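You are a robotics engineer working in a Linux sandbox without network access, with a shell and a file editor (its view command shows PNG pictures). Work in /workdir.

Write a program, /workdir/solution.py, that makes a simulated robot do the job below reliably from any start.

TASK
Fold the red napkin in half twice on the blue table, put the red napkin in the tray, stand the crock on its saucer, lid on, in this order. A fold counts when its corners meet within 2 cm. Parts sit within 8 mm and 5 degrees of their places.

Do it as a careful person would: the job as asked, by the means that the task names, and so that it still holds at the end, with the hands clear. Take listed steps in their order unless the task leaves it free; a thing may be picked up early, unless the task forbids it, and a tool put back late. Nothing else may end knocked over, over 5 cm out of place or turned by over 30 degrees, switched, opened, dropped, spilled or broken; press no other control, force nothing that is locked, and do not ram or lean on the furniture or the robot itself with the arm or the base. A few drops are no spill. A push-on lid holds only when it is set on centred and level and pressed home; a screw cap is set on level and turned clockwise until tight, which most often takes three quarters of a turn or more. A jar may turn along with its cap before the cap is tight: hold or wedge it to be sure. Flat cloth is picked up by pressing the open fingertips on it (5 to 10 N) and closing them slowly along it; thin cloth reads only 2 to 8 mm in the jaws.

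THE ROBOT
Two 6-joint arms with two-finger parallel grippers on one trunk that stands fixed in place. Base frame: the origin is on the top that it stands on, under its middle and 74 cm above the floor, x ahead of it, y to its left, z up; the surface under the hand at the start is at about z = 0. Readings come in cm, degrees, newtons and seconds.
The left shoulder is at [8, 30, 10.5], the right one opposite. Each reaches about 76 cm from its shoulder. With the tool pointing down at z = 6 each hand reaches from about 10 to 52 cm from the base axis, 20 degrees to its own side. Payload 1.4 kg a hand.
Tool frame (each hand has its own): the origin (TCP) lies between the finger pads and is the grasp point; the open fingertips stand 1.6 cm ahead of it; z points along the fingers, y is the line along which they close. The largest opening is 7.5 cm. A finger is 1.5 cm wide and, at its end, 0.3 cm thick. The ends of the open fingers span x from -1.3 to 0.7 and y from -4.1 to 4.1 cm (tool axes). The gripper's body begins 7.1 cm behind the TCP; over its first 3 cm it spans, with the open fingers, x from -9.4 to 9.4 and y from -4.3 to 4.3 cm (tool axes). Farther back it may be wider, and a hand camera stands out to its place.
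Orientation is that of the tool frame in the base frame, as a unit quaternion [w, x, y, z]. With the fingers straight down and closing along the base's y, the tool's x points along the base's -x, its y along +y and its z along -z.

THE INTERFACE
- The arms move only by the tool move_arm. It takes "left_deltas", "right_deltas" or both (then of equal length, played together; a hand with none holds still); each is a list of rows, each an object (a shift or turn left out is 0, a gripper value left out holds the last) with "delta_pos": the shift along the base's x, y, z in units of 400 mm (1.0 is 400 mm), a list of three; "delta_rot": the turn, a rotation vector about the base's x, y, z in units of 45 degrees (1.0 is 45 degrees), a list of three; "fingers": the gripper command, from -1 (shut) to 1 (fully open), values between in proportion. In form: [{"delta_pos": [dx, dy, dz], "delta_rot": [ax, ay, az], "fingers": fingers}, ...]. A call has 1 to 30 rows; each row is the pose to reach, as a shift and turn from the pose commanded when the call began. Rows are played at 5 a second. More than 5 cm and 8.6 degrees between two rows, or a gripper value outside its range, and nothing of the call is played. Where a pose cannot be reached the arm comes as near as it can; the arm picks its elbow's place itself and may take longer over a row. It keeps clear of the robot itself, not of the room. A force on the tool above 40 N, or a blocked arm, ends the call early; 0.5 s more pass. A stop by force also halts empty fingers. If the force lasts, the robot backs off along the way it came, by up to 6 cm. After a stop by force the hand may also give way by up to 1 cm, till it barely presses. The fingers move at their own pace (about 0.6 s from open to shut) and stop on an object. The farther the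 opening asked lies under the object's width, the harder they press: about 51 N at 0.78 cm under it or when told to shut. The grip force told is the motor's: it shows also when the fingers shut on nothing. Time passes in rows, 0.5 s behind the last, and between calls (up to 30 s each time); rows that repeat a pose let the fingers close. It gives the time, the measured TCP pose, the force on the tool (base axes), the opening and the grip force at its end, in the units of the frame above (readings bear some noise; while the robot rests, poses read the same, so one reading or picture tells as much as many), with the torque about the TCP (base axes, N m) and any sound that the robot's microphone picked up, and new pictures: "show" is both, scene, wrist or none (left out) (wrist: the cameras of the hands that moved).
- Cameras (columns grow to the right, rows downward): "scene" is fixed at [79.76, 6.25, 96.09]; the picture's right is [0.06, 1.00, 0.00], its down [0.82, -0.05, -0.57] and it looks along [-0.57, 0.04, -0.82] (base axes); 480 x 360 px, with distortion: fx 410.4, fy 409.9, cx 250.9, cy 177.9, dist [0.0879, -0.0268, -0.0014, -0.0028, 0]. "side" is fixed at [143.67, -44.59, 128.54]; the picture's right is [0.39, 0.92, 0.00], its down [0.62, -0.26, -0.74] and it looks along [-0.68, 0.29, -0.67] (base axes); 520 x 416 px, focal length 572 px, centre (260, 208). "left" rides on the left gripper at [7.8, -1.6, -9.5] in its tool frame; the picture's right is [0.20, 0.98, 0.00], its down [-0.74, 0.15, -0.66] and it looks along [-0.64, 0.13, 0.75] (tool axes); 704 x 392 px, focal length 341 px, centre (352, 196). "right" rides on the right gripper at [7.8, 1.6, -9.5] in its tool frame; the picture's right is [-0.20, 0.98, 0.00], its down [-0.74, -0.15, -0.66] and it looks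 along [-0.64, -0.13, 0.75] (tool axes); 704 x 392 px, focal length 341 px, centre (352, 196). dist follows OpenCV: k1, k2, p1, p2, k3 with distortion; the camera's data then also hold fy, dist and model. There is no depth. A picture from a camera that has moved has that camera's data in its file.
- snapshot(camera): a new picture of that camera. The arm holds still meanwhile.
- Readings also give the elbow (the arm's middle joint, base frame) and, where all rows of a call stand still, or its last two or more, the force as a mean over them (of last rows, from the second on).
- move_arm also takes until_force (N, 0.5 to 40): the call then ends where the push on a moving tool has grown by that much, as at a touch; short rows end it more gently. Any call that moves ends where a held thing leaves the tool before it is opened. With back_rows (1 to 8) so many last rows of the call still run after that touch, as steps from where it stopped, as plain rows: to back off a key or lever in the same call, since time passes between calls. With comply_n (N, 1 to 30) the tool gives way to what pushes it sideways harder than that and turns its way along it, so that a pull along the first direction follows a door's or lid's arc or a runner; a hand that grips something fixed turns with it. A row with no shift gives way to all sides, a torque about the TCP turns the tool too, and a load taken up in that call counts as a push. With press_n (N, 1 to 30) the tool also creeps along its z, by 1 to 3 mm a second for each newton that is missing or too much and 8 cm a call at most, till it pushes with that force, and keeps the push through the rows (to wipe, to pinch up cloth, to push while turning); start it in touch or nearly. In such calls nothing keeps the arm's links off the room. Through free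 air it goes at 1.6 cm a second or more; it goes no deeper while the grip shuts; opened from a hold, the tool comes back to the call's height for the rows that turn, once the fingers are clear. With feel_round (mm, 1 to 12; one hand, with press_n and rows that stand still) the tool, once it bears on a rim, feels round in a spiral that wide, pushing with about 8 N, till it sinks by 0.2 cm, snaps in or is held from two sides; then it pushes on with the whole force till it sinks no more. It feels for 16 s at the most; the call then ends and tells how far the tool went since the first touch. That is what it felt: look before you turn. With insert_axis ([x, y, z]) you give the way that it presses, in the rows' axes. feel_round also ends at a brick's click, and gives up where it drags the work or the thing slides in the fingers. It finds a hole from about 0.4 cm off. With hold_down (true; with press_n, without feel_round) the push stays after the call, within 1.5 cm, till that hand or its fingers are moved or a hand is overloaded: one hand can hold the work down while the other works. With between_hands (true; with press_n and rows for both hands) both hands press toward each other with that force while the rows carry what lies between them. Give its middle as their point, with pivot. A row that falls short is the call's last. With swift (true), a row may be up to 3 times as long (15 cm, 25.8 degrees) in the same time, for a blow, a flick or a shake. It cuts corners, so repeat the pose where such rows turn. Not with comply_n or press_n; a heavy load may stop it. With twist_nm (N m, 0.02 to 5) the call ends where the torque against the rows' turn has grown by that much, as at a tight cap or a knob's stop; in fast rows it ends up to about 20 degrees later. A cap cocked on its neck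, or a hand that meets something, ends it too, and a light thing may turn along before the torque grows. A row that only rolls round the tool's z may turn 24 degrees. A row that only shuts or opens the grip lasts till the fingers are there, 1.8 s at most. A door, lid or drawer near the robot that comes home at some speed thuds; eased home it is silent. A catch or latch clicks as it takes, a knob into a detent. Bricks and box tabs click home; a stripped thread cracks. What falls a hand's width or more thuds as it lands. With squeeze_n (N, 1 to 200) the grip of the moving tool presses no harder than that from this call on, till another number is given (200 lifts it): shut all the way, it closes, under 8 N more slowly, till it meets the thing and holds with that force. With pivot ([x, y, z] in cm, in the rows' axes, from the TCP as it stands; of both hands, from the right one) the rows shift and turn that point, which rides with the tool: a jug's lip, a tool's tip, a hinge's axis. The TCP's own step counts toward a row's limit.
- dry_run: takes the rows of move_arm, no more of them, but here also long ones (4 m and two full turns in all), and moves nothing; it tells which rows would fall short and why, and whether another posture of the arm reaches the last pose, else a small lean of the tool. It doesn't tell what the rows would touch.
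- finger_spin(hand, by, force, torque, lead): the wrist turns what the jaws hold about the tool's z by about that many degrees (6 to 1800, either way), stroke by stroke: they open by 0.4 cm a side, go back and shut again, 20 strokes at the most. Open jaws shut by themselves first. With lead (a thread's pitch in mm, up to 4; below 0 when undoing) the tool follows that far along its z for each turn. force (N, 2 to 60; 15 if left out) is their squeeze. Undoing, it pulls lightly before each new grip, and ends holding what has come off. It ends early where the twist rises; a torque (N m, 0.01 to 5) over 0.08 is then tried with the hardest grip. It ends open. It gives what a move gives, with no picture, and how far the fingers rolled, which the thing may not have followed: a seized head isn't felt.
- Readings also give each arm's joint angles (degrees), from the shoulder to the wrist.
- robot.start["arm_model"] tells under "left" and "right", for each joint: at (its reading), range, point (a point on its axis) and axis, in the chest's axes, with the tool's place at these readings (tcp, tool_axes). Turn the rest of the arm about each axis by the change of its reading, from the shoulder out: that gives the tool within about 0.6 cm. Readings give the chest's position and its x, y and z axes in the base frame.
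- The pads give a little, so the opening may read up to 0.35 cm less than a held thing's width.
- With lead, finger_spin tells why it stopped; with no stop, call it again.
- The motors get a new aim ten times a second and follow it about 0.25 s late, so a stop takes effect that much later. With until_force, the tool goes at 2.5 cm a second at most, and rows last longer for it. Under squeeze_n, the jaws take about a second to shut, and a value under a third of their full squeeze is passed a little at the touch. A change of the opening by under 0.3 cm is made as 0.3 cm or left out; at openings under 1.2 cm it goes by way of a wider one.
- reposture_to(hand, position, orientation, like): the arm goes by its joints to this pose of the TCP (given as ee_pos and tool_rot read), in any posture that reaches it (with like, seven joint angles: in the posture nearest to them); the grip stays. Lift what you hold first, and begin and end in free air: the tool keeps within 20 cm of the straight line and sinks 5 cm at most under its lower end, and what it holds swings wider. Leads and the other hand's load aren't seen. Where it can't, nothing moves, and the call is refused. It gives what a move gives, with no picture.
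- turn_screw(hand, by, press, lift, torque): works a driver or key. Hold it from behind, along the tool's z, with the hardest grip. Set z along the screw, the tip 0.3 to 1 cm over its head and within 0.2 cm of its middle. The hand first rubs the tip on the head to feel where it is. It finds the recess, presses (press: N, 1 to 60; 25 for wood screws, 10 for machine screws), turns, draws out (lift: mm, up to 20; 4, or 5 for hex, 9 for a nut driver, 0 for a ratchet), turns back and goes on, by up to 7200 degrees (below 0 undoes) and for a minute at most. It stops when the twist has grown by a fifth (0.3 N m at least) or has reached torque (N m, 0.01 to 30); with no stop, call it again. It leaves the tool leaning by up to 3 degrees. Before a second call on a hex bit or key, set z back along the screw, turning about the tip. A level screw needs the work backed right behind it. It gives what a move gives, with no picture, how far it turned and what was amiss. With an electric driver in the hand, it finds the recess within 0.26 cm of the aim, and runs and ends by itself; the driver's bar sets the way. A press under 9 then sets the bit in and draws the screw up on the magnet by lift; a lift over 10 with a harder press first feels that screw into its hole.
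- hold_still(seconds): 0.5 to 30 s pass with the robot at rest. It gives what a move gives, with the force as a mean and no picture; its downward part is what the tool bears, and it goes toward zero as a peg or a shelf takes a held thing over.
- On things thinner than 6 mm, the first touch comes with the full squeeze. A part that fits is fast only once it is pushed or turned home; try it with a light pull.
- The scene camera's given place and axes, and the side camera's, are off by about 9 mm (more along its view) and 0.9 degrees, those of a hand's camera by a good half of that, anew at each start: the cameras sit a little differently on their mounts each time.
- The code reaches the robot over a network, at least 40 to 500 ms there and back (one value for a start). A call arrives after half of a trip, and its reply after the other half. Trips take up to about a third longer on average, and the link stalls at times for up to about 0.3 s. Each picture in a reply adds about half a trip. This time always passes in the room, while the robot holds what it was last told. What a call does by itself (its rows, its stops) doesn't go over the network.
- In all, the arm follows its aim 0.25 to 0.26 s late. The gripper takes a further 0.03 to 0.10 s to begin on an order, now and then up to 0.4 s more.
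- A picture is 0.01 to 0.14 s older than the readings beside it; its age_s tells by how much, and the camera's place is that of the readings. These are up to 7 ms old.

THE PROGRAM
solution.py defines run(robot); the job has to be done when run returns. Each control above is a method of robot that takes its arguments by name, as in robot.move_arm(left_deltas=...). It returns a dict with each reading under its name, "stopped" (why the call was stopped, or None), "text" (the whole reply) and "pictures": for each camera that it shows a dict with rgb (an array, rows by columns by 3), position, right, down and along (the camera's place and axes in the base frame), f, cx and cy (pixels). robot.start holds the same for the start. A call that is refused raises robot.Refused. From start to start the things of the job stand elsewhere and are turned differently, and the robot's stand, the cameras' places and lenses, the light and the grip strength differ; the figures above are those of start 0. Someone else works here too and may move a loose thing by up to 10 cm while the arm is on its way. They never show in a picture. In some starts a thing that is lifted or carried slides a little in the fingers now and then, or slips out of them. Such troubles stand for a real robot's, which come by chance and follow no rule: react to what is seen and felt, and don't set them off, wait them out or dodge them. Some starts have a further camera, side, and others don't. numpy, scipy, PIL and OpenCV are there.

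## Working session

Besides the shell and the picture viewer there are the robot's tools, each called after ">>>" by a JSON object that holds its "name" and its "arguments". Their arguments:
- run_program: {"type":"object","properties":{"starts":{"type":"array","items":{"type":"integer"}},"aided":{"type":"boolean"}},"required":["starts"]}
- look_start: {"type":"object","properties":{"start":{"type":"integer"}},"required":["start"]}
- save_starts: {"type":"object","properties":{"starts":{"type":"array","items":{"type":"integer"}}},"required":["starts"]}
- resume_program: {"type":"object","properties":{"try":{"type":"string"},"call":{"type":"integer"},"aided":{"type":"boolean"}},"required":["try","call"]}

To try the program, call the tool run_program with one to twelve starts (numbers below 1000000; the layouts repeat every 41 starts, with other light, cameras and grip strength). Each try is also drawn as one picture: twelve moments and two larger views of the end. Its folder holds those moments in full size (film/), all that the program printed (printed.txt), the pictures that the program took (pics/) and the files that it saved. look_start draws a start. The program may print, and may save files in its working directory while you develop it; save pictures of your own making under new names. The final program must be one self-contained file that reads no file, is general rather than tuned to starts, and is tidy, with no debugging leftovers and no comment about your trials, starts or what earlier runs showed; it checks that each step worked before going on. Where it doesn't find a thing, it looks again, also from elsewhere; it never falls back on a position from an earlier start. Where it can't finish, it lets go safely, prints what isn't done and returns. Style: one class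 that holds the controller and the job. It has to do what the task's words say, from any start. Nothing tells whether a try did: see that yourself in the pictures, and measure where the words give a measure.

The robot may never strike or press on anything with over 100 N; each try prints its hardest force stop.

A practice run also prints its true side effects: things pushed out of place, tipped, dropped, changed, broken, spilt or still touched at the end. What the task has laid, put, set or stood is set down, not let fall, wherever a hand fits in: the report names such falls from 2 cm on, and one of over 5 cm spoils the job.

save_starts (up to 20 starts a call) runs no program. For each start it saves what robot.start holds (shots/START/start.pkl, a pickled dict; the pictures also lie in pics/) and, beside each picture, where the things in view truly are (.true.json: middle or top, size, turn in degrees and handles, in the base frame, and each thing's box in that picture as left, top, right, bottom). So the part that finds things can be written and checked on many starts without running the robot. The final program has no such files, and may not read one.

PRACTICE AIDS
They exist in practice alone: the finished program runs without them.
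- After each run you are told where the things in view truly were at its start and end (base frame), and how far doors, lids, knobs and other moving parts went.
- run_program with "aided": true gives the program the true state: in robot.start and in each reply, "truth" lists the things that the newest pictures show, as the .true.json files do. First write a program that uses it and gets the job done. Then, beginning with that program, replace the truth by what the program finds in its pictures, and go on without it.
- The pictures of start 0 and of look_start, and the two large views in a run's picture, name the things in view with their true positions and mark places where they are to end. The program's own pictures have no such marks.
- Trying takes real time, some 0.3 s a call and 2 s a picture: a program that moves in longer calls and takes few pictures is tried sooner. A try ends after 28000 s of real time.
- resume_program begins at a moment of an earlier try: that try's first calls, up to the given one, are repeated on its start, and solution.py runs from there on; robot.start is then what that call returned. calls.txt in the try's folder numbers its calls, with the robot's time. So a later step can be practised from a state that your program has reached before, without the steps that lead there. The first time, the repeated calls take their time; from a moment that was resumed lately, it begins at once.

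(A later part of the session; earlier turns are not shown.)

```bash
cd /workdir; sed -n 1,330p dev/p5_spread.py
```

```text
    # ------------------------------------------------------------ room on the table

    def clearance(self, xy, things=STUFF):
        """Level distance from points to the nearest of these things or part of the robot's stand."""
        gaps = [distance_to(n, self.places[n], xy) for n in things] + [np.linalg.norm(xy, axis=-1) - 6]
        for hand in HANDS:
            local = np.abs(xy - BASE[hand]) - (4.5, 10)
            gaps.append(np.linalg.norm(np.maximum(local, 0), axis=-1) + np.minimum(local.max(-1), 0))
        return np.min(gaps, axis=0)

    def crockery(self):
        """The crock and the lid as balls."""
        return np.array([[*self.places["crock"][:2], 2, 6.5], [*self.places["lid"][:2], 0, 4.5]])

    def room(self, things):
        """The coarse map's points, and their distance from these things and the table's edge."""
        xy = plane(MAP_ORIGIN, MAP_STEP, MAP_SHAPE, 0)[..., :2]
        room = np.minimum(self.clearance(xy, things), self.inside + 1.5)
        return xy, np.where((self.inside > -1) & (xy[..., 0] > 0), room, -50).astype(np.float32)

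    def edge_distance(self, xy):
        """How far these points lie inside the table's edge."""
        cells = np.moveaxis((xy - MAP_ORIGIN) / MAP_STEP, -1, 0)
        return ndimage.map_coordinates(self.inside, cells, order=1, mode="nearest")

    def margin(self, xy):
        return self.edge_distance(np.reshape(xy, (-1, 2))).min()

    def best_zone(self, things):
        """Merit, middle and turn of the best square among these things on which to lay the napkin out."""
        xy, room = self.room(things)
        grid = (np.indices((91, 91)) - 45.0).transpose(1, 2, 0) * MAP_STEP
        best = (-np.inf,)
        for angle in range(-50, 51, 5):
            axes = turn(UP, angle)[:2, :2]
            score = cv2.erode(room, (np.abs(grid @ axes).max(2) <= SIDE / 2).astype(np.uint8))
            score = np.minimum(score, 4) + 2 * np.minimum(score, 0)
            for hand, side in zip(HANDS, (1, -1)):
                near, far = (np.linalg.norm(xy + axes @ (u, 14 * side) - BASE[hand], axis=2) for u in (-14, 14))
                score = score - 0.1 * np.maximum(far - 46, 0) - 0.7 * np.maximum(np.maximum(near, far) - 57, 0)
                score = score - 0.25 * np.maximum(18 - near, 0)
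                arm = xy + axes @ (-14, 14 * side) - BASE[hand]
                along = np.clip(-(arm @ BASE[hand]) / (arm ** 2).sum(2).clip(1), 0, 1)
                score = score - 0.4 * np.maximum(16 - np.linalg.norm(BASE[hand] + along[..., None] * arm, axis=2), 0)
            best = max(best, (score.max() - abs(angle) / 15, *xy[np.unravel_index(score.argmax(), score.shape)], angle))
        return best

    def plan_zone(self):
        """Choose that square; the things that have to make way for it."""
        options = []
        for movable in ((), ("lid",), ("crock",), ("lid", "crock")):
            merit, *zone = self.best_zone([n for n in STUFF if n not in movable])
            options.append((merit - 2.5 * len(movable), zone, movable))
            if max(options)[0] > 3 - 2.5 * max(1, len(movable)):
                break
        merit, zone, movable = max(options)
        self.middle, self.axes = vec(*zone[:2], 0), turn(UP, zone[2])
        self.near = min(HANDS, key=lambda h: np.linalg.norm(self.middle[:2] - BASE[h]))
        self.far = OTHER[self.near]
        return movable

    def at(self, ahead, aside, z, hand):
        """A point given from the middle of that square; aside counts toward this hand's side."""
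        return self.middle + self.axes @ vec(ahead, aside if hand == "left" else -aside, z)

    # ------------------------------------------------------------ handling cloth

    def hidden(self, camera):
        """Balls of the arms that stand between a camera and the table."""
        return [ball for h in HANDS for ball in body(h, self.angles(h) + self.errors[h][:6])[:6 if h == camera else None]
                if h != camera or ball[2] < 15]

    def map_napkin(self, hands, guess, matters=None, sharp=3.2):
        """Picture the napkin, which should lie about a ring of points, till its outline is known where it matters."""
        points = plane(guess.mean(0)[:2] - CELL * CELLS / 2, CELL, (CELLS, CELLS), guess[0, 2])
        xy, evidence, red = points[..., :2], np.zeros((2, CELLS, CELLS)), np.zeros((CELLS, CELLS))
        plain = (self.edge_distance(xy) > 0.3) & (self.clearance(xy, RIMS) > 0.8)
        vital = matters(xy) if matters else np.ones_like(plain)
        used = {h: [] for h in hands}
        wanted = guess
        for k in range(4):
            hand = min(hands, key=lambda h: np.linalg.norm(wanted.mean(0)[:2] - BASE[h]) + 12 * len(used[h]))
            used[hand].append(self.lookout(hand, wanted, 0.0, used[hand]))
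            views = self.visit({hand: used[hand][-1]}, 0.0)
            if not k:
                views.append(self.look("scene"))
                self.watch(views[-1])
            for view in views:
                new = cloth_evidence(view, points, self.hidden(view["name"]), plain)
                evidence, red = np.maximum(evidence, new[:2]), np.where(new[0] > evidence[0], new[2], red)
            mask = silhouette(*evidence, vital + 0.02)
            if mask[vital].sum() * CELL ** 2 > 15:
                edge = cv2.morphologyEx(mask, cv2.MORPH_GRADIENT, np.ones((7, 7), np.uint8)) > 0
                wanted = points[edge & vital & (evidence.max(0) < sharp)]
                if len(wanted) < 40:
                    break
        if mask.sum() * CELL ** 2 <= 15:
            raise Unfinished("the napkin is not to be seen")
        self.places["napkin"] = points[mask > 0].mean(0)
        return shape_of(xy, mask, red)

    def stance(self, hand, point, across, opening, other=None, askew=90, roll=0, overhang=-0.3, slant=(0, 0)):
        """The tool's turn for a pinch at a point, closing as nearly along a direction as it can; or None."""
        others = body(OTHER[hand], self.aimed(OTHER[hand]) if other is None else other)
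        options = []
        for step in range(0, 360, 10):
            yaw, off = heading(across) + 90 + step, abs(wrap(step, 180))
            fingers = point + np.outer((-1, 1), turn(UP, yaw)[:2, 1]) * opening / 2
            rim = distance_to("tray", self.places["tray"], np.vstack([fingers, fingers + 1.2 * turn(UP, yaw)[:2, 0]]))
            room = min(self.clearance(fingers, RIMS).min() - 1, self.margin(fingers) + overhang, max(rim.min() - 0.9, -rim.max() - 1.8))
            cost = off / 20 + abs(wrap(yaw - heading(point - BASE[hand]) - roll)) / 100 + 3 * max(0, 1.0 - room)
            if off <= askew and room > 0.3:
                options += [(cost + abs(lean - turn(UP, yaw)[:2, 0] @ slant) / 15, yaw, lean) for lean in range(-30, 41, 5)]
        for cost, yaw, lean in sorted(options):
            R = tool(yaw, lean)
            low, high = (self.exactly(hand, vec(*point, z) - 1.6 * R[:, 2], R) for z in (-1, 4))
            if low is not None and high is not None and gap(low, others) > APART and gap(low[6:-1], self.crockery()) > 0.5:
                return R
        return None

    def edge_grip(self, hand, edge, way, opening, layers=1, **options):
        """The grip with one finger on the cloth and one on the table beside its edge; or None."""
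        point = edge + opening / 4 * way
        R = self.stance(hand, point, way, opening, **options)
        return None if R is None else Grip(point, dipped(R, -6.5 * (layers + 2 * math.hypot(*R[:2, 2])) / opening * way), way)

    def both(self, grip):
        """Grips for the two hands at once, by a function of a hand and the other's posture; or None."""
        grips, other = {}, REST[self.near]
        for hand in (self.far, self.near):
            grips[hand] = grip(hand, other)
            if grips[hand] is None:
                return None
            other = self.command(hand, vec(*grips[hand].point, 1.5), grips[hand].turn)
        return grips

    def nudge(self, shifts, step=2.5, **options):
        """Shift the hands' aims, keeping what settle() has made up for."""
        ways = {}
        for hand, shift in shifts.items():
            p, R = self.true(hand, self.aimed(hand))
            ways[hand] = [(p + shift, R)]
        return self.glide(ways, step=step, **options)

    def tip(self, hand):
        p, R = self.pose(hand)
        return p + 1.6 * R[:, 2]

    def level(self, xy):
        """Height of what lies under a point: the table or the tray's floor."""
        return 0.6 if distance_to("tray", self.places["tray"], xy[:2]) < 0 else 0.0

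    def press(self, grips, opening, within=0.3, firmer=0.0):
        """Set the fingertips down at each hand's point and turn, and press; how far they were sent below the touch."""
        # A leaning finger touches with its edge and slides ahead; the arm gives, which raises the finger farther from its base.
        touch = {h: vec(*(xy - 1.5 * R[:2, 2]), self.level(xy) + 0.5 * abs(R[2, 0])) for h, (xy, R, _) in grips.items()}
        turns = {h: dipped(R, (1.1 + 2 * firmer) * unit(xy - BASE[h])) for h, (xy, R, _) in grips.items()}
        above = lambda z: {h: (touch[h] + z * UP - 1.6 * R[:, 2], R) for h, R in turns.items()}
        self.swing({h: self.command(h, *self.within_reach(h, *pose)) for h, pose in above(9).items()}, {h: opening for h in grips})
        self.glide({h: [pose] for h, pose in above(2.5).items()}, step=3.0)
        self.settle(above(2.5), within, tries=2)
        if any(np.linalg.norm((self.tip(h) - touch[h])[:2]) > 1.2 for h in grips):
            self.nudge({h: 7 * UP for h in grips})
            raise Unfinished("a hand did not get to the napkin")
        depth = {h: 0.3 + firmer + 0.024 * np.linalg.norm(grip.point - BASE[h]) for h, grip in grips.items()}
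        self.nudge({h: (touch[h][2] - depth[h] - self.tip(h)[2]) * UP for h in grips}, step=0.8)
        more = {h: min(0.7, (10 - self.state[h + "_force"][2]) / 8) for h in grips if self.state[h + "_force"][2] < 7}
        if more:
            self.nudge({h: -d * UP for h, d in more.items()})
        return {h: d + more.get(h, 0) for h, d in depth.items()}

    def slide(self, grips, widths, share=0.5):
        """Take the pressed fingers through these openings while the one farther into the cloth stays; where that one is."""
        tracks, spots = {}, {}
        for hand, grip in grips.items():
            p, R = self.true(hand, self.aimed(hand))
            inner = R[:, 1] * np.sign(R[:2, 1] @ grip.way) * (1, 1, 0)
            spots[hand] = self.tip(hand) + self.jaws[hand] / 2 * inner
            q, tracks[hand] = self.aimed(hand), []
            for width in widths:
                ahead = self.posture(hand, p + share * (self.jaws[hand] - width) * inner, R)
                q = q if ahead is None or np.abs(ahead - q).max() > 6.5 else ahead
                tracks[hand].append(q)
        self.play(tracks, {h: widths for h in grips})
        return spots

    def pinch(self, grips, opening, share=0.5, **options):
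        """Press the open fingertips on the cloth, shut them slowly and lift a little; where the cloth was taken."""
        depth = self.press(grips, opening, **options)
        self.holding.update(grips)
        widths = np.linspace(opening, 1.3, math.ceil((opening - 1.3) / (1.1 if share else 1.5)) + 1)[1:]
        spots = self.slide(grips, np.r_[widths, [0] * (3 if share else 1)], share)
        self.nudge({h: vec(*2 * share * grip.way, 2.5 + depth[h]) for h, grip in grips.items()})
        return spots

    def holds(self, hand):
        return self.jaws[hand] == 0 and self.width(hand) > 0.04

    def let_go(self, hands, opening=4.0):
        """Open, draw the fingers back and make sure that no cloth has stayed on them."""
        low = {h: self.pose(h) for h in hands}
        ways = {h: [(p - 4 * R[:, 2] + z * UP, R) for z in (0, 5)] for h, (p, R) in low.items()}
        self.holding.difference_update(hands)
        for attempt in range(4):
            self.hold({h: opening for h in hands})
            self.glide({h: [self.within_reach(h, *pose) for pose in ways[h]] for h in hands}, step=3.0)
            self.hold({h: 0 for h in hands})
            hands = [h for h in hands if self.holds(h)]
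            if not hands:
                return
            self.glide({h: [(low[h][0] + UP, low[h][1])] for h in hands}, step=3.0)
            opening = (1.5, 7.5, 4.0, 4.0)[attempt]
        raise Unfinished("the napkin clings to a finger")

    def carry(self, ways, step=4.0, rest=0):
        """Take the fingertips that hold the napkin through these points, each with the tool's turn if the arm reaches so."""
        poses = {h: [] for h in ways}
        for stop in zip(*ways.values()):
            shift = self.leeway([(h, p - 1.6 * R[:, 2], R) for h, (p, R) in zip(ways, stop)])
            for hand, (p, R) in zip(ways, stop):
                R = self.true(hand, self.command(hand, p + shift - 1.6 * R[:, 2], R))[1]
                poses[hand].append((p + shift - 1.6 * R[:, 2], R))
        self.glide(poses, step=step, rest=rest)
        if self.state["stopped"] or not all(map(self.holds, ways)):
            raise Unfinished("the napkin slipped out of the fingers")

    def radial(self, hand, p, lean=15):
        return tool(heading(p[:2] - BASE[hand]), lean)

    def put_down(self):
        """Lower whatever the hands may still hold of the napkin onto the table, and clear them."""
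        hands = sorted(self.holding)
        idle = [h for h in HANDS if h not in hands]
        if idle:
            self.nudge({h: max(0.1, 10 - self.tip(h)[2]) * UP for h in idle})
            self.rest(*idle)
        if hands:
            if max(self.tip(h)[2] for h in hands) > 7:
                ends = {h: self.at(-5, 11, 3, h) for h in hands}
                self.glide({h: [(p + 1.6 * UP, self.radial(h, p))] for h, p in ends.items()})
            self.let_go(hands)

    # ------------------------------------------------------------ laying the napkin out

    def map_round(self, hand, point):
        """The outline of the napkin close to a point."""
        return self.map_napkin([hand], ring(point, 8, 0.3), lambda xy: np.linalg.norm(xy - point, axis=-1) < 9)

    def take(self, hand, shape, merit, inset=0.0, **options):
        """Pinch the napkin at, or so far inside, the best tip of its outline that can be got at; where it is held."""
        for opening, layers in ((4.0, 1), (5.0, 1.8), (6.0, 2.5), (4.5, 0.7), (7.0, 2.0)):
            score = merit(shape.rim) + 6 * pointed(shape)
            for _ in range(12):
                tip = shape.rim[score.argmax()]
                way = inward(shape, tip)
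                grip = self.edge_grip(hand, tip + inset * way, way, opening, 0 if inset else layers, **options)
                if grip:
                    break
                score[np.linalg.norm(shape.rim - tip, axis=1) < 3] -= 100
            else:
                break
            spot = self.pinch({hand: grip}, opening)[hand]
            if self.width(hand) > 0.11:
                return spot
            self.let_go([hand])
            shape = self.map_round(hand, tip)
        raise Unfinished("the napkin could not be pinched")

    def stretch(self, middle, turns, span):
        """Draw the hands apart until the cloth between them is taut; the span at which it is."""
        while True:
            self.carry({h: [(middle + self.axes[:, 1] * side * span / 2, turns[h])] for h, side in zip(HANDS, (1, -1))}, rest=1)
            got = (self.tip("left") - self.tip("right")) @ self.axes[:, 1]
            if span - got > 2.5 or span > 39.5:
                return got
            span += 4.5

    def lay_out(self, square=False):
        """Lift the napkin with both hands and lay it on the table toward the robot; how far apart they hold it.

        If they hold two neighbouring corners squarely, the tools turn with the cloth, so that its edge stays straight.
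        """
        def pair(ahead, z, span):
            edge = max(12, span / 2)
            return {self.far: self.at(ahead, edge, z, self.far), self.near: self.at(ahead, edge - span, z, self.far)}

        def turns(slope):
            if not square:
                return {h: self.radial(h, self.at(-5, 12, 0, h)) for h in HANDS}
            down, across = turn(self.axes[:, 1], slope) @ self.axes[:, 0], {h: self.middle - self.at(0, 1, 0, h) for h in HANDS}
            return {h: aligned(sense[h] * (across[h] - down), -UP) for h in HANDS}

        def through(*stops, **options):
            self.carry({h: [(pair(ahead, z, span)[h], turns(slope)[h]) for ahead, z, slope in stops] for h in HANDS}, **options)
        tips = {h: self.tip(h) for h in HANDS}
        sense = {h: np.sign(self.pose(h)[1][:, 0] @ (tips[OTHER[h]] - tips[h])) for h in HANDS}
        span = np.linalg.norm((tips["left"] - tips["right"])[:2])
        raised = pair(4, 33, span - 2)
        self.carry({h: [(vec(*(0.96 * tips[h] + 0.04 * tips[OTHER[h]])[:2], 16), self.pose(h)[1]), (raised[h], turns(90)[h])]
                    for h in HANDS})
        span = self.stretch(sum(raised.values()) / 2, turns(90), span + 2) + 0.3
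        deep, low = (29, 1.5) if span < 33 else (25, 3.5)
        first, last = deep - 5, -13.5
        while np.linalg.norm(pair(first, 0, span)[self.far][:2] - BASE[self.far]) > 71:
            first -= 1
        last += max(0, self.leeway([(h, p + 1.6 * UP, turns(0)[h]) for h, p in pair(last, low, span).items()])[0])
        through((first, deep + 3, 90), rest=3)
        # Unless it is to stay, the far side is drawn in further, to where it is easily pinched.
        rise = 0 if square else 2 * max(0, last + deep - 11)
        through((first - 3, deep - 1, 80), (last + 9, 8 + rise / 2, 40), (last, low + rise, 0), (last, low, 0), step=3.0)
        return span

    def lift_heap(self, hand, shape):
        """Take the napkin by a part that sticks out or, if it is folded, by its top layer, and let it hang."""
        def merit(rim):
            cramped = 3 * np.maximum(4 - np.abs(self.clearance(rim)), 0)
            reach = np.linalg.norm(rim - BASE[hand], axis=1)
            return np.linalg.norm(rim - rim.mean(0), axis=1) - cramped - np.maximum(np.abs(reach - 36) - 16, 0)
        self.rest(OTHER[hand])
        loose, self.loose = self.loose, None
        if loose is None:
            here = self.take(hand, shape, merit)
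        else:
            here = self.take(hand, shape, lambda rim: -np.linalg.norm(rim - nearest(loose, BASE[hand]), axis=1), inset=2.8)
        self.carry({hand: [(vec(*(0.8 * here + 0.2 * self.middle)[:2], 30), self.radial(hand, here))]})

    def draw_out(self, shape):
        """Let the heap hang from one hand and trail it on the table; the other hand takes it beside the lowest corner."""
        near, far = self.near, self.far
```

```bash
cd /workdir; sed -n 328,506p dev/p5_spread.py
```

```text
    def draw_out(self, shape):
        """Let the heap hang from one hand and trail it on the table; the other hand takes it beside the lowest corner."""
        near, far = self.near, self.far
        if np.linalg.norm(shape.rim - BASE[near], axis=1).min() > 50:
            self.lift_heap(far, shape)
            self.carry({far: [(p, self.radial(far, self.middle)) for p in (self.at(0, 12, 42, far), self.at(0, -3, 4, far))]})
            self.let_go([far])
            self.rest(far)
            shape = self.map_napkin([near], ring(self.middle, 12, 0.3))
        self.lift_heap(near, shape)
        top, end = self.at(2, 24, 40, far), self.at(-4, -20, 9, far)
        self.carry({near: [(p, self.radial(near, top)) for p in (self.at(2, 10, 45, far), top)]}, rest=3)
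        self.carry({near: [(end, tool(0.6 * heading(top - end) + 0.4 * heading(end[:2] - BASE[near]), 25))]})
        way = unit((top - end)[:2])
        shape = self.map_napkin([far], ring(self.at(0, 5, 0, far), 9, 0.3), lambda xy: (xy - end[:2]) @ way > 12)
        tip = shape.rim[(shape.rim @ way + 6 * pointed(shape)).argmax()]
        # Held by two opposite corners, the napkin would lay its other two exactly on each other.
        self.take(far, shape, lambda rim: -4 * np.abs(np.linalg.norm(rim - tip, axis=1) - 5))

    def take_next(self, shape, way):
        """With the free hand take the corner, one side's length from the held one, that lies farthest along a way."""
        held = self.tip(self.far)[:2]

        def merit(rim):
            return rim @ way - 3 * np.maximum(np.abs(np.linalg.norm(rim - held, axis=1) - 26.5) - 5, 0)
        self.take(self.near, shape, merit)

    def side_corners(self, shape, ks, rough=False):
        """The tips of the outline at two corners, if they are a side's length apart with straight cloth between; else None."""
        box = corners(shape, self.axes[:, 0])
        a, b = box[list(ks)]
        depth = np.abs((shape.rim - a) @ square_to((a, b), box.mean(0) - a)[1])
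        shortest, bluntest, raggedest, least = (21, 5, 3, 480) if rough else (SIDE - 2.5, 2.8, 2, 550)
        straight = blunt(shape, (a, b)).max() < bluntest and ragged(shape.rim[depth < 8], box) < raggedest
        if straight and shortest < np.linalg.norm(a - b) < SIDE + 2.5 and shape.area > least and depth.max() > 19:
            return {"left": nearest(shape.rim, a), "right": nearest(shape.rim, b)}
        return None

    def open_out(self):
        """Lay the napkin out from both hands, going from corner to corner till it hangs by one of its sides."""
        ahead = self.axes[:2, 0]
        for again in (True, True, True, False):
            span = self.lay_out()
            self.let_go([self.near])
            held = self.tip(self.far)[:2]
            shape = self.map_napkin([self.near], ring(self.at(6, 0, 0, self.far), 15, 0.3), lambda xy: (xy - held) @ ahead > 10)
            tangled = span < 33 and shape.area < 400
            if not again or tangled or (span < SIDE + 3 or shape.area > 700) and self.side_corners(shape, FAR, span < 33):
                break
            self.take_next(shape, ahead)
        self.let_go([self.far])

    def side_grips(self, shape, tips):
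        """Grips on or beside two neighbouring corners, rolled so that the tools can turn with the cloth; or None."""
        def grip(hand, other):
            for aside in (0, 1.2, 2.4):
                edge = nearest(shape.rim, tips[hand] + aside * unit(tips[OTHER[hand]] - tips[hand]))
                found = self.edge_grip(hand, edge, inward(shape, edge), 4.0, other=other, askew=50, roll=self.roll(hand))
                if found:
                    return found
            return None
        return self.both(grip)

    def roll(self, hand):
        return math.copysign(90, (self.at(0, 14, 0, hand)[:2] - BASE[hand]) @ self.axes[:2, 1])

    def take_side(self, grips):
        """Take two neighbouring corners, one with each hand."""
        self.pinch(grips, 4.0, share=0)
        for hand in [h for h in HANDS if self.width(h) <= 0.11]:
            self.let_go([hand])
            point = grips[hand].point
            self.take(hand, self.map_round(hand, point), lambda rim: -np.linalg.norm(rim - point, axis=1), roll=self.roll(hand))

    def stroke(self, grips):
        """One finger of each hand holds the cloth down while the other slides out toward its edge."""
        self.rest(*[h for h in HANDS if h not in grips])
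        depth = self.press(grips, 1.3)
        self.slide(grips, np.linspace(1.3, 7.0, 6)[1:], share=0.65)
        self.nudge({h: (6 + depth[h]) * UP for h in grips})

    def smooth(self, ends):
        """Stroke the cloth flat toward these ends, each a point and the way into the cloth; two at once if the hands reach."""
        def grip(hand, end, inner, other):
            for angle in (0, 20, -20, 40, -40):
                way = turn(UP, angle)[:2, :2] @ inner
                R = self.stance(hand, end + 1.7 * inner + 0.5 * way, way, 6.0, other, askew=10, overhang=9)
                if R is not None and self.margin(end + 5 * way) > 0.8:
                    return Grip(end + 1.7 * inner + 3.5 * way, dipped(R, 1.8 * way), way)
            return None
        grips = len(ends) == 2 and self.both(lambda h, other: grip(h, *ends[HANDS.index(h)], other))
        if grips:
            return self.stroke(grips)
        for end, inner in ends:
            for hand in sorted(HANDS, key=lambda h: abs(np.linalg.norm(end - BASE[h]) - 36)):
                found = grip(hand, end, inner, REST[OTHER[hand]])
                if found:
                    self.stroke({hand: found})
                    break

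    def shifts(self, box, overhang=0.0):
        """The shifts by which the napkin can be slid over the table, each with a cost for the way and the place."""
        found, room = [], self.clearance(border(box)).min()
        for shift in sorted(2.0 * (np.indices((17, 17)).reshape(2, -1).T - 8), key=np.linalg.norm):
            passing = [self.clearance(border(box + s * shift)).min() for s in (0.25, 0.5, 0.75, 1)]
            over = max(0, -self.margin(box + shift))
            if not shift.any() or min(passing) > min(0.5, room - 1) and over <= overhang:
                found.append((shift, 3 * max(0, 3.5 - passing[-1]) + over ** 2 + 0.1 * np.linalg.norm(shift) + 3 * shift.any()))
        return found

    def shove(self, box, shift):
        """Slide the napkin over the table with the fingertips; where its corners should be then."""
        middle, way = box.mean(0), unit(shift)
        point = middle + 0.55 * np.linalg.norm(max(border(box) - middle, key=lambda p: unit(p) @ way)) * way
        for hand in sorted(HANDS, key=lambda h: self.awkward(h, [point, point + shift])) if shift.any() else ():
            R = self.stance(hand, point, way, 1.3, REST[OTHER[hand]])
            if R is not None:
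                self.rest(OTHER[hand])
                depth = self.press({hand: Grip(point, R, way)}, 1.3)[hand]
                self.nudge({hand: vec(*(shift + 2 * way), 0)}, step=1.2)  # the arm gives before the cloth begins to slide
                self.nudge({hand: (7 + depth) * UP})
                return box + shift
        return box

    def into_reach(self, shape, box, tips):
        """The best short shift of the napkin after which the hands get at two of its corners; or None."""
        def works(shift):
            return self.side_grips(Shape(shape.cells + shift, shape.red, shape.rim + shift, shape.area), {h: tips[h] + shift for h in HANDS})
        shifts = [shift for shift, _ in sorted(self.shifts(box, 5.0), key=lambda s: s[1]) if 3 < np.linalg.norm(shift) < 8.5]
        return next((shift for shift in shifts if works(shift) and works(0.6 * shift)), None)

    def flatten(self, guess):
        """Map the napkin and, if it lies open, stroke its curled corners flat; its outline and corners."""
        for limit in (1.0, 1.4, math.inf):
            shape = self.map_napkin(HANDS, guess)
            box = corners(shape, self.axes[:, 0])
            curled, guess = blunt(shape, box) > limit, ring(box.mean(0), 19, 0.3)
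            if not curled.any() or not lies_open(shape, box):
                return shape, box
            for ks in (FAR, NEAR):
                self.smooth([over_corner(box, k) for k in ks if curled[k]])

    def spread(self):
        """Lay the napkin out flat; its outline, its corners and the grips for its first fold."""
        guess, last, shoves, layings = ring(self.places["napkin"], 11, 0.3), NEAR, 0, 0
        for k in range(12):
            shape, box = self.flatten(guess)
            if self.disturbed:
                self.make_room()
                continue
            # A corner that is tucked under on the far side would be hidden by the folds.
            flat = lies_open(shape, box) and blunt(shape, box[list(FAR)]).max() < 1.25 + 0.07 * k
            order = [NEAR, FAR] if flat or last == FAR else [FAR]
            tips = {ks: self.side_corners(shape, ks, ks == FAR and layings < 2) for ks in order}
            grips = {ks: tips[ks] and self.side_grips(shape, tips[ks]) for ks in order}
            if flat and grips[NEAR]:
                return shape, box, grips[NEAR]
            if self.state["time"] > PATIENCE:
                break
            shift = self.into_reach(shape, box, tips[order[0]]) if tips[order[0]] and not grips[order[0]] and shoves < 2 else None
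            if shift is not None:
                guess, shoves = ring(self.shove(box, shift).mean(0), 19, 0.3), shoves + 1
                continue
            guess, last, shoves = ring(self.middle, 19, 0.3), next((ks for ks in order if grips[ks]), None), 0
            layings = layings + 1 if last else 0
            if last:
                self.take_side(grips[last])
                self.lay_out(square=True)
                self.let_go(HANDS, 3.0)
                continue
            if shape.area > 650:
                across = unit((self.at(0, -1, 0, self.far) - self.middle)[:2])
                self.rest(self.near)
                self.take(self.far, shape, lambda rim: rim @ (0.5 * self.axes[:2, 0] - across))
                self.take_next(shape, across)
            else:
                self.draw_out(shape)
            self.open_out()
        raise Unfinished("the napkin would not lie flat")
```

```bash
cd /workdir; cat dev/p6_fold.py dev/p8_job.py
```

```text
    # ------------------------------------------------------------ folding

    def carry_over(self, hands, way, goals, tilt):
        """Carry the pinched side over in an arc and let it go; goals() tells where the fingertips are to end by now."""
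        def poses(hand, goal, stops):
            """The tool's x turns over with the cloth, but is kept from standing steeply."""
            start, x = starts[hand], first[hand]
            half, level = np.linalg.norm(goal - start) / 2, np.sign(x @ axis) * abs(x[:2] @ way) ** 3 * axis
            return [(vec(*(start + s * (goal - start)), max(z * half, 2.3)),
                     aligned(turn(axis, slope) @ x + math.sin(math.radians(slope)) * level, turn(axis, tilt * s) @ -UP))
                    for s, z, slope in stops]
        axis, starts = np.cross(UP, vec(*way, 0)), {h: self.tip(h)[:2] for h in hands}
        first = {h: unit(self.pose(h)[1][:, 0] * (1, 1, 0)) for h in hands}
        for stops in (((0.2, 0.45, 60), (0.5, 0.9, 90)), ((0.75, 0.52, 120), (0.9, 0.25, 155), (1, 0, 180))):
            ways = {h: poses(h, goal, stops) for h, goal in goals().items()}
            self.carry(ways, step=2.2)
        turns = {h: self.true(h, self.aimed(h))[1] for h in hands}
        self.settle({h: (ways[h][-1][0] - 1.6 * R[:, 2], R) for h, R in turns.items()}, tries=2)
        self.let_go(hands, 3.0)

    def folded(self, guess, height):
        """The outline of the folded napkin, and its corners in the order of those guessed."""
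        shape = self.map_napkin(HANDS, ring(guess.mean(0), 0.4 * sides(guess).max() + 4, height), sharp=6.0)
        box = corners(shape, self.axes[:, 0])
        box = min((np.roll(box, k, 0)[::step] for k in range(4) for step in (1, -1)), key=lambda b: np.linalg.norm(b - guess))
        self.loose = box[:1] if sides(guess).max() < 24 else box[list(FAR)]
        return shape, box

    def check_fold(self, box, hems, height, limit):
        """See that the corners meet where the top layer's hems are given, stroking them if not; the outline's corners."""
        size, limit = np.tile(vec(1, len(hems)) * SIDE / 2, 2), limit + self.lenience
        for angle in (15, 75, None):
            shape, box = self.folded(box, height)
            misshapen = max(np.abs(sides(box) - size).max() - 0.6, ragged(shape.rim, box))
            apart = [k for k, hem in hems.items() if misfit(shape, box, k, hem) > limit]
            if not apart and misshapen < max(1.6, limit + 0.2):
                return box
            if misshapen > 4.5 or angle is None:
                raise Unfinished("the napkin's corners do not meet")
            self.smooth([over_corner(box, k, angle) for k in apart or hems])

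    def fold_once(self, square, grips):
        """Carry the near corners of the flat napkin over to the far ones, which the pinch draws along a little."""
        def goals():
            found = followed(before, self.look("scene"), square[list(FAR)])
            ends.extend([] if found is None else [found])
            if not ends:
                raise Unfinished("the napkin has left its place")
            return {h: ends[-1].mean(0) + (side * span / 2 + aside, -2.75) @ square_to(ends[-1], way) for h, side in zip(HANDS, (1, -1))}

        def doubled(far):
            return far[[0, 0, 1, 1]] - np.outer((0, 1, 1, 0), SIDE / 2 * square_to(far, way)[1])
        way, ends = unit(square[0] + square[3] - square[1] - square[2]), []
        # The top layer will lie inside the second fold, which pushes it out at the end that is carried over then.
        box = doubled(square[list(FAR)])
        aside = 0.4 if self.second_fold(box, self.shifts(box))[3][0] else -0.4
        left, right = ((grips[h].point - square[list(NEAR)].mean(0)) @ unit(square[1] - square[2]) for h in HANDS)
        aside += (left + right) / 2
        self.rest(*HANDS)
        before = self.look("scene")
        self.take_side(grips)
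        span = np.linalg.norm(self.tip("left") - self.tip("right"))
        if span < left - right - 6:
            raise Unfinished("the napkin was not taken by its corners")
        span = max(span, left - right - 1.1)
        self.carry_over(HANDS, way, goals, 30)
        self.loose = ends[-1]
        return doubled(ends[-1])

    def awkward(self, hand, points):
        return np.maximum(0, np.abs(np.linalg.norm(np.reshape(points, (-1, 2)) - BASE[hand], axis=1) - 33) - 9).sum()

    def haul(self, hand, point):
        """How awkward it is for a hand to take the napkin at a point and bring it to the tray."""
        return self.awkward(hand, point) + 3 * max(0, np.linalg.norm(self.places["tray"][:2] - BASE[hand]) - 52)

    def tilt_at(self, hand, point, way):
        """How far there is room to tilt a hand at a point, its fingers against a way, and how far its joints then let it."""
        axis = np.cross(UP, vec(*way, 0))
        for tilt in (56, 44, 30):
            R = aligned(np.sign(axis[:2] @ (BASE[hand] - point)) * axis, turn(axis, tilt) @ -UP)
            q = self.posture(hand, vec(*point, 2.3) - 1.6 * R[:, 2], R)
            if q is not None:
                balls, z = body(hand, q), self.true(hand, q)[1][:, 2]
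                if gap(balls, body(OTHER[hand], REST[OTHER[hand]])) > APART and gap(balls[6:], self.crockery()) > 0.5:
                    return tilt, heading((-z[2], -z[:2] @ way))
        return None, -math.inf

    def second_fold(self, box, shifts):
        """The best way to fold the doubled napkin after one of these shifts.

        Gives shift, hand, grip, which corners go to which, and the tilt at the release, which lets the gathered edge spring out.
        """
        options, least, best = [], math.inf, None
        for n, (shift, cost) in enumerate(shifts):
            middle = box.mean(0) + shift
            cost += min(self.haul(h, middle) for h in HANDS) / 2
            for ks in ((0, 1, 3, 2), (3, 2, 0, 1)):
                ends = (box[list(ks)] + shift).reshape(2, 2, 2).mean(1)
                facing = unit(ends[0] - middle) @ unit(self.places["tray"][:2] - middle)
                options += [(cost + self.awkward(h, ends) + 40 * max(0, 0.3 - facing), n, h, ks) for h in HANDS]
        for cost, n, hand, ks in sorted(options):
            if cost >= least:
                break
            start, end = (box[list(ks)] + shifts[n][0]).reshape(2, 2, 2)
            way = square_to(start, end[0] - start[0])[1]
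            tilt, reached = self.tilt_at(hand, end.mean(0) - 4 * way, way)
            cost += max(0, 50 - reached) / 3
            grip = cost < least and self.edge_grip(hand, start.mean(0), way, 6.0, 2, other=REST[OTHER[hand]], askew=10)
            if grip:
                least, best = cost, (shifts[n][0], hand, grip, ks, tilt)
        if best is None:
            raise Unfinished("the doubled napkin is out of reach")
        return best

    def trail(self, hand, box):
        """The best way to draw the quartered napkin by its closed corner into the tray: cost, places and headings."""
        tray, inner = self.places["tray"], diagonal(box, 2)
        spot = box[2] + NIP * inner
        last, bend, back, first, ahead = np.reshape(np.meshgrid(
            tray[2] + np.arange(45, 360, 90), np.arange(-80, 81, 40), (10, 20, 32), np.arange(-70, 71, 35), (5, 14, 26)), (5, -1))
        ways = np.array([toward(last)])
        for _ in range(3):
            end = tray[:2] + (11.9 - NIP) * ways[-1]
            path = bezier([spot, spot + ahead[:, None] * toward(heading(-inner) + first), end - back[:, None] * toward(last + bend), end], 25)
            ways = trailing(path, -inner, 14.0)
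        across = ways[..., ::-1] * (-1, 1)
        cloth = np.array([path + (NIP - a) * ways + b * across for a, b in ((0, 0), (5.5, 5.5), (5.5, -5.5), (11, 11), (11, -11), (13, 0), (21, 0))])
        steps, arm = np.diff(path, axis=0), path - BASE[hand]
        lengths, reach = np.linalg.norm(steps, axis=2), np.linalg.norm(arm, axis=2)
        yaws = np.degrees(np.unwrap(np.arctan2(ways[..., 1], ways[..., 0]), axis=0))
        rolls = yaws - np.degrees(np.arctan2(arm[..., 1], arm[..., 0]))
        room = np.min([self.clearance(cloth, ("crock", "lid")), self.edge_distance(cloth) + 4,
                       1 + distance_to("saucer", self.places["saucer"], cloth) / 5], axis=(0, 1))
        cost = 0.05 * lengths.sum(0) + 0.02 * np.abs(np.diff(yaws, axis=0)).sum(0)
        cost += 6 * np.maximum(distance_to("tray", tray, cloth[:, -1]).max(0) + 3.2, 0)
        cost += (lengths * np.maximum(np.minimum(room[0], 1.5) - room[1:], 0)).sum(0)
        cost += 3 * np.maximum(0.2 * lengths - (steps * ways[:-1]).sum(2), 0).sum(0)
        cost += 2 * np.maximum(np.abs(reach - 38) - 19, 0).max(0) + 0.2 * np.maximum(np.ptp(rolls, axis=0) - 150, 0)
        best = cost.argmin()
        return cost[best], path[:, best], yaws[:, best], rolls[0, best] - (rolls[:, best].max() + rolls[:, best].min()) / 2

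    def tray_grip(self, box, shifts):
        """The best way to take the quartered napkin to the tray after one of these shifts: shift, hand, grip and trail."""
        inner, options = diagonal(box, 2), []
        near = sorted(shifts, key=lambda s: s[1] + min(self.haul(h, box[2] + s[0]) for h in HANDS))
        for shift, cost in shifts[:1] + near[:60:6]:
            for hand in HANDS:
                point, across = box[2] + shift + NIP * inner, vec(-inner[1], inner[0])
                least = 8 * shift.any() + cost * shift.any() + self.haul(hand, point) / 2
                if least < min([o[0] for o in options], default=60):
                    toil, path, yaws, roll = self.trail(hand, box + shift)
                    R = self.stance(hand, point, across, 6.5, REST[OTHER[hand]], askew=10, roll=roll)
                    if R is not None:
                        options.append((least + toil, shift, hand, Grip(point, R, across), path, yaws))
        if not options:
            raise Unfinished("the folded napkin is out of reach")
        return min(options, key=lambda o: o[0])[1:]

    def square_up(self, box, hems):
        """Bring the doubled napkin to a good place for its second fold, stroke its corners flat and check them."""
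        box = self.folded(self.shove(box, self.second_fold(box, self.shifts(box))[0]), 0.6)[1]
        for angle in (75, 45):
            self.smooth([over_corner(box, k, angle) for k in FAR])
        for again in (True, False):
            box = self.check_fold(box, {0: hems[[0, 1]], 3: hems[[2, 1]]}, 0.6, 1.25)
            shift = self.second_fold(box, self.shifts(box))[0]
            if not again or not shift.any():
                return box
            box = self.shove(box, shift)

    def fold_again(self, box, hems):
        """Carry one end of the doubled napkin over to the other.

        Gives its corners then, from the open one along that end, and the hems of the corner that lies on top;
        or None, with the end put back, if the fingers did not get both layers.
        """
        def goals():
            found = followed(before, self.look("scene"), ends[0])
            ends.extend([] if found is None else [found])
            return {hand: ends[-1][0] + inset @ square_to(ends[-1], way)}
        _, hand, grip, ks, tilt = self.second_fold(box, [(np.zeros(2), 0)])
        start, *ends = box[list(ks)].reshape(2, 2, 2)
        self.rest(*HANDS)
        before = self.look("scene")
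        spot = self.pinch({hand: grip}, 6.0, within=0.15)[hand][:2]
        if self.width(hand) < 0.2:
            self.nudge({hand: vec(*-1.5 * grip.way, 1.2 - self.tip(hand)[2])})
            self.let_go([hand], 6.0)
            self.smooth([(start.mean(0) + grip.way, grip.way)])
            return None
        way = square_to(start + ends[0], grip.way)[1]
        inset = square_to(start, way) @ (spot - start[0]) * (1, -1) + (0.4, 0.15)
        self.carry_over([hand], way, goals, tilt)
        box, hem = np.vstack([ends[-1], ends[-1][::-1] - SIDE / 2 * way]), hems[[min(ks[0], 2), 3]]
        self.loose = box[:1]
        self.smooth([(box[:2].mean(0) - way, -way)])
        self.smooth([over_corner(box, 0)])
        return self.check_fold(box, {0: hem}, 1.0, 1.65), hem

    def to_tray(self, box, hem):
        """Nip the quartered napkin's closed corner from both sides and draw it over the rim into the middle of the tray."""
        self.locate("tray", self.nearer_hand("tray"))
        shift, hand, grip, path, yaws = self.tray_grip(box, self.shifts(box))
        if shift.any():
            box = self.folded(self.shove(box, shift), 1.0)[1]
            _, hand, grip, path, yaws = self.tray_grip(box, [(np.zeros(2), 0)])
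        self.rest(OTHER[hand])
        self.pinch({hand: grip}, 6.5, share=0, within=0.15, firmer=-0.4)
        if self.width(hand) <= 0.11:
            raise Unfinished("the folded napkin could not be pinched")
        turns = heading(self.pose(hand)[1][:, 1]) - 90 + yaws - yaws[0]
        heights = np.minimum(1.5 + np.linalg.norm(path - path[-1], axis=1) / 2, 5.5)
        heights = np.maximum(heights, 10 - np.maximum(self.clearance(path, ("crock", "lid")) - 4, 0) * 2)
        self.carry({hand: [(vec(*path[k], heights[k]), tool(turns[k])) for k in range(2, 25, 2)]}, step=2.0)
        self.let_go([hand], 3.0)
        box = self.places["tray"][:2] + (box - box.mean(0)) @ turn(UP, yaws[0] - yaws[-1])[:2, :2]
        box = self.check_fold(box, {0: hem}, 1.6, 1.8)
        if distance_to("tray", self.places["tray"], box).max() > -0.6:
            raise Unfinished("the napkin did not get into the tray")
        return box

    def fold_and_store(self):
        shape, square, grips = self.spread()
        pattern = hems(shape, square)
        box = self.fold_once(square, grips)
        for _ in range(3):
            box = self.square_up(box, pattern)
            quartered = self.fold_again(box, pattern)
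            if quartered:
                return self.to_tray(*quartered)
        raise Unfinished("the doubled napkin could not be pinched")

    # ------------------------------------------------------------ the job

    def prepare(self):
        self.survey()
        self.make_room()

    def make_room(self):
        for name in self.plan_zone():
            self.make_way(name)
        self.disturbed = False

    def napkin(self):
        """Fold the napkin twice and put it in the tray; from the beginning again if a check fails."""
        while True:
            try:
                return self.fold_and_store()
            except Unfinished:
                self.put_down()
                if self.state["time"] > PATIENCE:
                    raise
                self.lenience = min(0.4, self.lenience + 0.1)
                self.search("napkin")

    def do(self):
        steps = [("finding the things", self.prepare),
                 ("folding the napkin and putting it in the tray", self.napkin),
                 ("standing the crock on its saucer", lambda: self.stack("crock", "saucer", WELL)),
                 ("putting the lid on", lambda: self.stack("lid", "crock", SEAT))]
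        try:
            while steps:
                steps[0][1]()
                steps.pop(0)
        except Unfinished as trouble:
            print(f"Stopped: {trouble}. Not done: {'; '.join(name for name, _ in steps)}.")
            self.put_down()
        self.swing(REST)
```

```bash
cd /workdir; diff dev_bak061/p5_spread.py dev/p5_spread.py | head -150; diff dev_bak068/p5_spread.py dev/p5_spread.py | head -80
```

```text
77c77,79
<         evidence, red = np.zeros((2, CELLS, CELLS)), np.zeros((CELLS, CELLS))
---
>         xy, evidence, red = points[..., :2], np.zeros((2, CELLS, CELLS)), np.zeros((CELLS, CELLS))
>         plain = (self.edge_distance(xy) > 0.3) & (self.clearance(xy, RIMS) > 0.8)
>         vital = matters(xy) if matters else np.ones_like(plain)
88c90
<                 new = cloth_evidence(view, points, self.hidden(view["name"]))
---
>                 new = cloth_evidence(view, points, self.hidden(view["name"]), plain)
90,91c92,93
<             mask = silhouette(*evidence)
<             if mask.sum() * CELL ** 2 > 30:
---
>             mask = silhouette(*evidence, vital + 0.02)
>             if mask[vital].sum() * CELL ** 2 > 15:
93,94c95
<                 wanted = points[edge & (evidence.max(0) < sharp)]
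<                 wanted = wanted[matters(wanted[:, :2])] if matters else wanted
---
>                 wanted = points[edge & vital & (evidence.max(0) < sharp)]
97c98
<         if mask.sum() * CELL ** 2 <= 30:
---
>         if mask.sum() * CELL ** 2 <= 15:
100c101
<         return shape_of(points[..., :2], mask, red)
---
>         return shape_of(xy, mask, red)
245c246,250
<     def take(self, hand, shape, merit, inset=0.0, missed=0, **options):
---
>     def map_round(self, hand, point):
>         """The outline of the napkin close to a point."""
>         return self.map_napkin([hand], ring(point, 8, 0.3), lambda xy: np.linalg.norm(xy - point, axis=-1) < 9)
> 
>     def take(self, hand, shape, merit, inset=0.0, **options):
247c252
<         for opening, layers in ((4.0, 1), (5.0, 1.8), (6.0, 2.5), (4.5, 0.7), (7.0, 2.0))[missed:]:
---
>         for opening, layers in ((4.0, 1), (5.0, 1.8), (6.0, 2.5), (4.5, 0.7), (7.0, 2.0)):
262c267
<             shape = self.map_napkin([hand], ring(tip, 8, 0.3), lambda xy: np.linalg.norm(xy - tip, axis=1) < 9)
---
>             shape = self.map_round(hand, tip)
324c329
<         """Let the heap hang from one hand and trail it on the table; the other hand takes the corner that hung lowest."""
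---
>         """Let the heap hang from one hand and trail it on the table; the other hand takes it beside the lowest corner."""
338c343,345
<         self.take(far, shape, lambda rim: rim @ way)
---
>         tip = shape.rim[(shape.rim @ way + 6 * pointed(shape)).argmax()]
>         # Held by two opposite corners, the napkin would lay its other two exactly on each other.
>         self.take(far, shape, lambda rim: -4 * np.abs(np.linalg.norm(rim - tip, axis=1) - 5))
348c355
<     def side_corners(self, shape, ks):
---
>     def side_corners(self, shape, ks, rough=False):
352,354c359,362
<         along = unit(a - b)
<         edge = shape.rim[np.abs((shape.rim - a) @ (-along[1], along[0])) < 8]
<         if abs(np.linalg.norm(a - b) - SIDE) < 2.5 and blunt(shape, (a, b)).max() < 2.8 and ragged(edge, box) < 2 and shape.area > 550:
---
>         depth = np.abs((shape.rim - a) @ square_to((a, b), box.mean(0) - a)[1])
>         shortest, bluntest, raggedest, least = (21, 5, 3, 480) if rough else (SIDE - 2.5, 2.8, 2, 550)
>         straight = blunt(shape, (a, b)).max() < bluntest and ragged(shape.rim[depth < 8], box) < raggedest
>         if straight and shortest < np.linalg.norm(a - b) < SIDE + 2.5 and shape.area > least and depth.max() > 19:
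366c374,375
<             if not again or (span < SIDE + 3 or shape.area > 700) and self.side_corners(shape, FAR):
---
>             tangled = span < 33 and shape.area < 400
>             if not again or tangled or (span < SIDE + 3 or shape.area > 700) and self.side_corners(shape, FAR, span < 33):
372,374c381,389
<         """Grips on two neighbouring corners, rolled so that the tools can turn with the cloth; or None."""
<         return self.both(lambda h, other: self.edge_grip(h, tips[h], inward(shape, tips[h]), 4.0, other=other,
<                                                          askew=50, roll=self.roll(h)))
---
>         """Grips on or beside two neighbouring corners, rolled so that the tools can turn with the cloth; or None."""
>         def grip(hand, other):
>             for aside in (0, 1.2, 2.4):
>                 edge = nearest(shape.rim, tips[hand] + aside * unit(tips[OTHER[hand]] - tips[hand]))
>                 found = self.edge_grip(hand, edge, inward(shape, edge), 4.0, other=other, askew=50, roll=self.roll(hand))
>                 if found:
>                     return found
>             return None
>         return self.both(grip)
385,386c400
<             shape = self.map_napkin([hand], ring(point, 8, 0.3), lambda xy: np.linalg.norm(xy - point, axis=1) < 9)
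<             self.take(hand, shape, lambda rim: -np.linalg.norm(rim - point, axis=1), roll=self.roll(hand))
---
>             self.take(hand, self.map_round(hand, point), lambda rim: -np.linalg.norm(rim - point, axis=1), roll=self.roll(hand))
458c472
<         guess, last, shoves = ring(self.places["napkin"], 11, 0.3), NEAR, 0
---
>         guess, last, shoves, layings = ring(self.places["napkin"], 11, 0.3), NEAR, 0, 0
467c481
<             tips = {ks: self.side_corners(shape, ks) for ks in order}
---
>             tips = {ks: self.side_corners(shape, ks, ks == FAR and layings < 2) for ks in order}
470a485,486
>             if self.state["time"] > PATIENCE:
>                 break
475a492
>             layings = layings + 1 if last else 0
77c77,79
<         evidence, red = np.zeros((2, CELLS, CELLS)), np.zeros((CELLS, CELLS))
---
>         xy, evidence, red = points[..., :2], np.zeros((2, CELLS, CELLS)), np.zeros((CELLS, CELLS))
>         plain = (self.edge_distance(xy) > 0.3) & (self.clearance(xy, RIMS) > 0.8)
>         vital = matters(xy) if matters else np.ones_like(plain)
88c90
<                 new = cloth_evidence(view, points, self.hidden(view["name"]))
---
>                 new = cloth_evidence(view, points, self.hidden(view["name"]), plain)
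90,91c92,93
<             mask = silhouette(*evidence)
<             if mask.sum() * CELL ** 2 > 30:
---
>             mask = silhouette(*evidence, vital + 0.02)
>             if mask[vital].sum() * CELL ** 2 > 15:
93,94c95
<                 wanted = points[edge & (evidence.max(0) < sharp)]
<                 wanted = wanted[matters(wanted[:, :2])] if matters else wanted
---
>                 wanted = points[edge & vital & (evidence.max(0) < sharp)]
97c98
<         if mask.sum() * CELL ** 2 <= 30:
---
>         if mask.sum() * CELL ** 2 <= 15:
100c101
<         return shape_of(points[..., :2], mask, red)
---
>         return shape_of(xy, mask, red)
187c188
<     def pinch(self, grips, opening, share=0.5, squeeze=None, **options):
---
>     def pinch(self, grips, opening, share=0.5, **options):
192,194c193
<         spots = self.slide(grips, widths if squeeze else np.r_[widths, [0] * (3 if share else 1)], share)
<         if squeeze:
<             self.hold({h: 0 for h in grips}, 3, squeeze_n=squeeze)
---
>         spots = self.slide(grips, np.r_[widths, [0] * (3 if share else 1)], share)
247c246,250
<     def take(self, hand, shape, merit, inset=0.0, missed=0, **options):
---
>     def map_round(self, hand, point):
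>         """The outline of the napkin close to a point."""
>         return self.map_napkin([hand], ring(point, 8, 0.3), lambda xy: np.linalg.norm(xy - point, axis=-1) < 9)
> 
>     def take(self, hand, shape, merit, inset=0.0, **options):
249c252
<         for opening, layers in ((4.0, 1), (5.0, 1.8), (6.0, 2.5), (4.5, 0.7), (7.0, 2.0))[missed:]:
---
>         for opening, layers in ((4.0, 1), (5.0, 1.8), (6.0, 2.5), (4.5, 0.7), (7.0, 2.0)):
264c267
<             shape = self.map_napkin([hand], ring(tip, 8, 0.3), lambda xy: np.linalg.norm(xy - tip, axis=1) < 9)
---
>             shape = self.map_round(hand, tip)
326c329
<         """Let the heap hang from one hand and trail it on the table; the other hand takes the corner that hung lowest."""
---
>         """Let the heap hang from one hand and trail it on the table; the other hand takes it beside the lowest corner."""
340c343,345
<         self.take(far, shape, lambda rim: rim @ way)
---
>         tip = shape.rim[(shape.rim @ way + 6 * pointed(shape)).argmax()]
>         # Held by two opposite corners, the napkin would lay its other two exactly on each other.
>         self.take(far, shape, lambda rim: -4 * np.abs(np.linalg.norm(rim - tip, axis=1) - 5))
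350c355
<     def side_corners(self, shape, ks):
---
>     def side_corners(self, shape, ks, rough=False):
354,356c359,362
<         along = unit(a - b)
<         edge = shape.rim[np.abs((shape.rim - a) @ (-along[1], along[0])) < 8]
<         if abs(np.linalg.norm(a - b) - SIDE) < 2.5 and blunt(shape, (a, b)).max() < 2.8 and ragged(edge, box) < 2 and shape.area > 550:
---
>         depth = np.abs((shape.rim - a) @ square_to((a, b), box.mean(0) - a)[1])
>         shortest, bluntest, raggedest, least = (21, 5, 3, 480) if rough else (SIDE - 2.5, 2.8, 2, 550)
>         straight = blunt(shape, (a, b)).max() < bluntest and ragged(shape.rim[depth < 8], box) < raggedest
>         if straight and shortest < np.linalg.norm(a - b) < SIDE + 2.5 and shape.area > least and depth.max() > 19:
368c374,375
<             if not again or (span < SIDE + 3 or shape.area > 700) and self.side_corners(shape, FAR):
```

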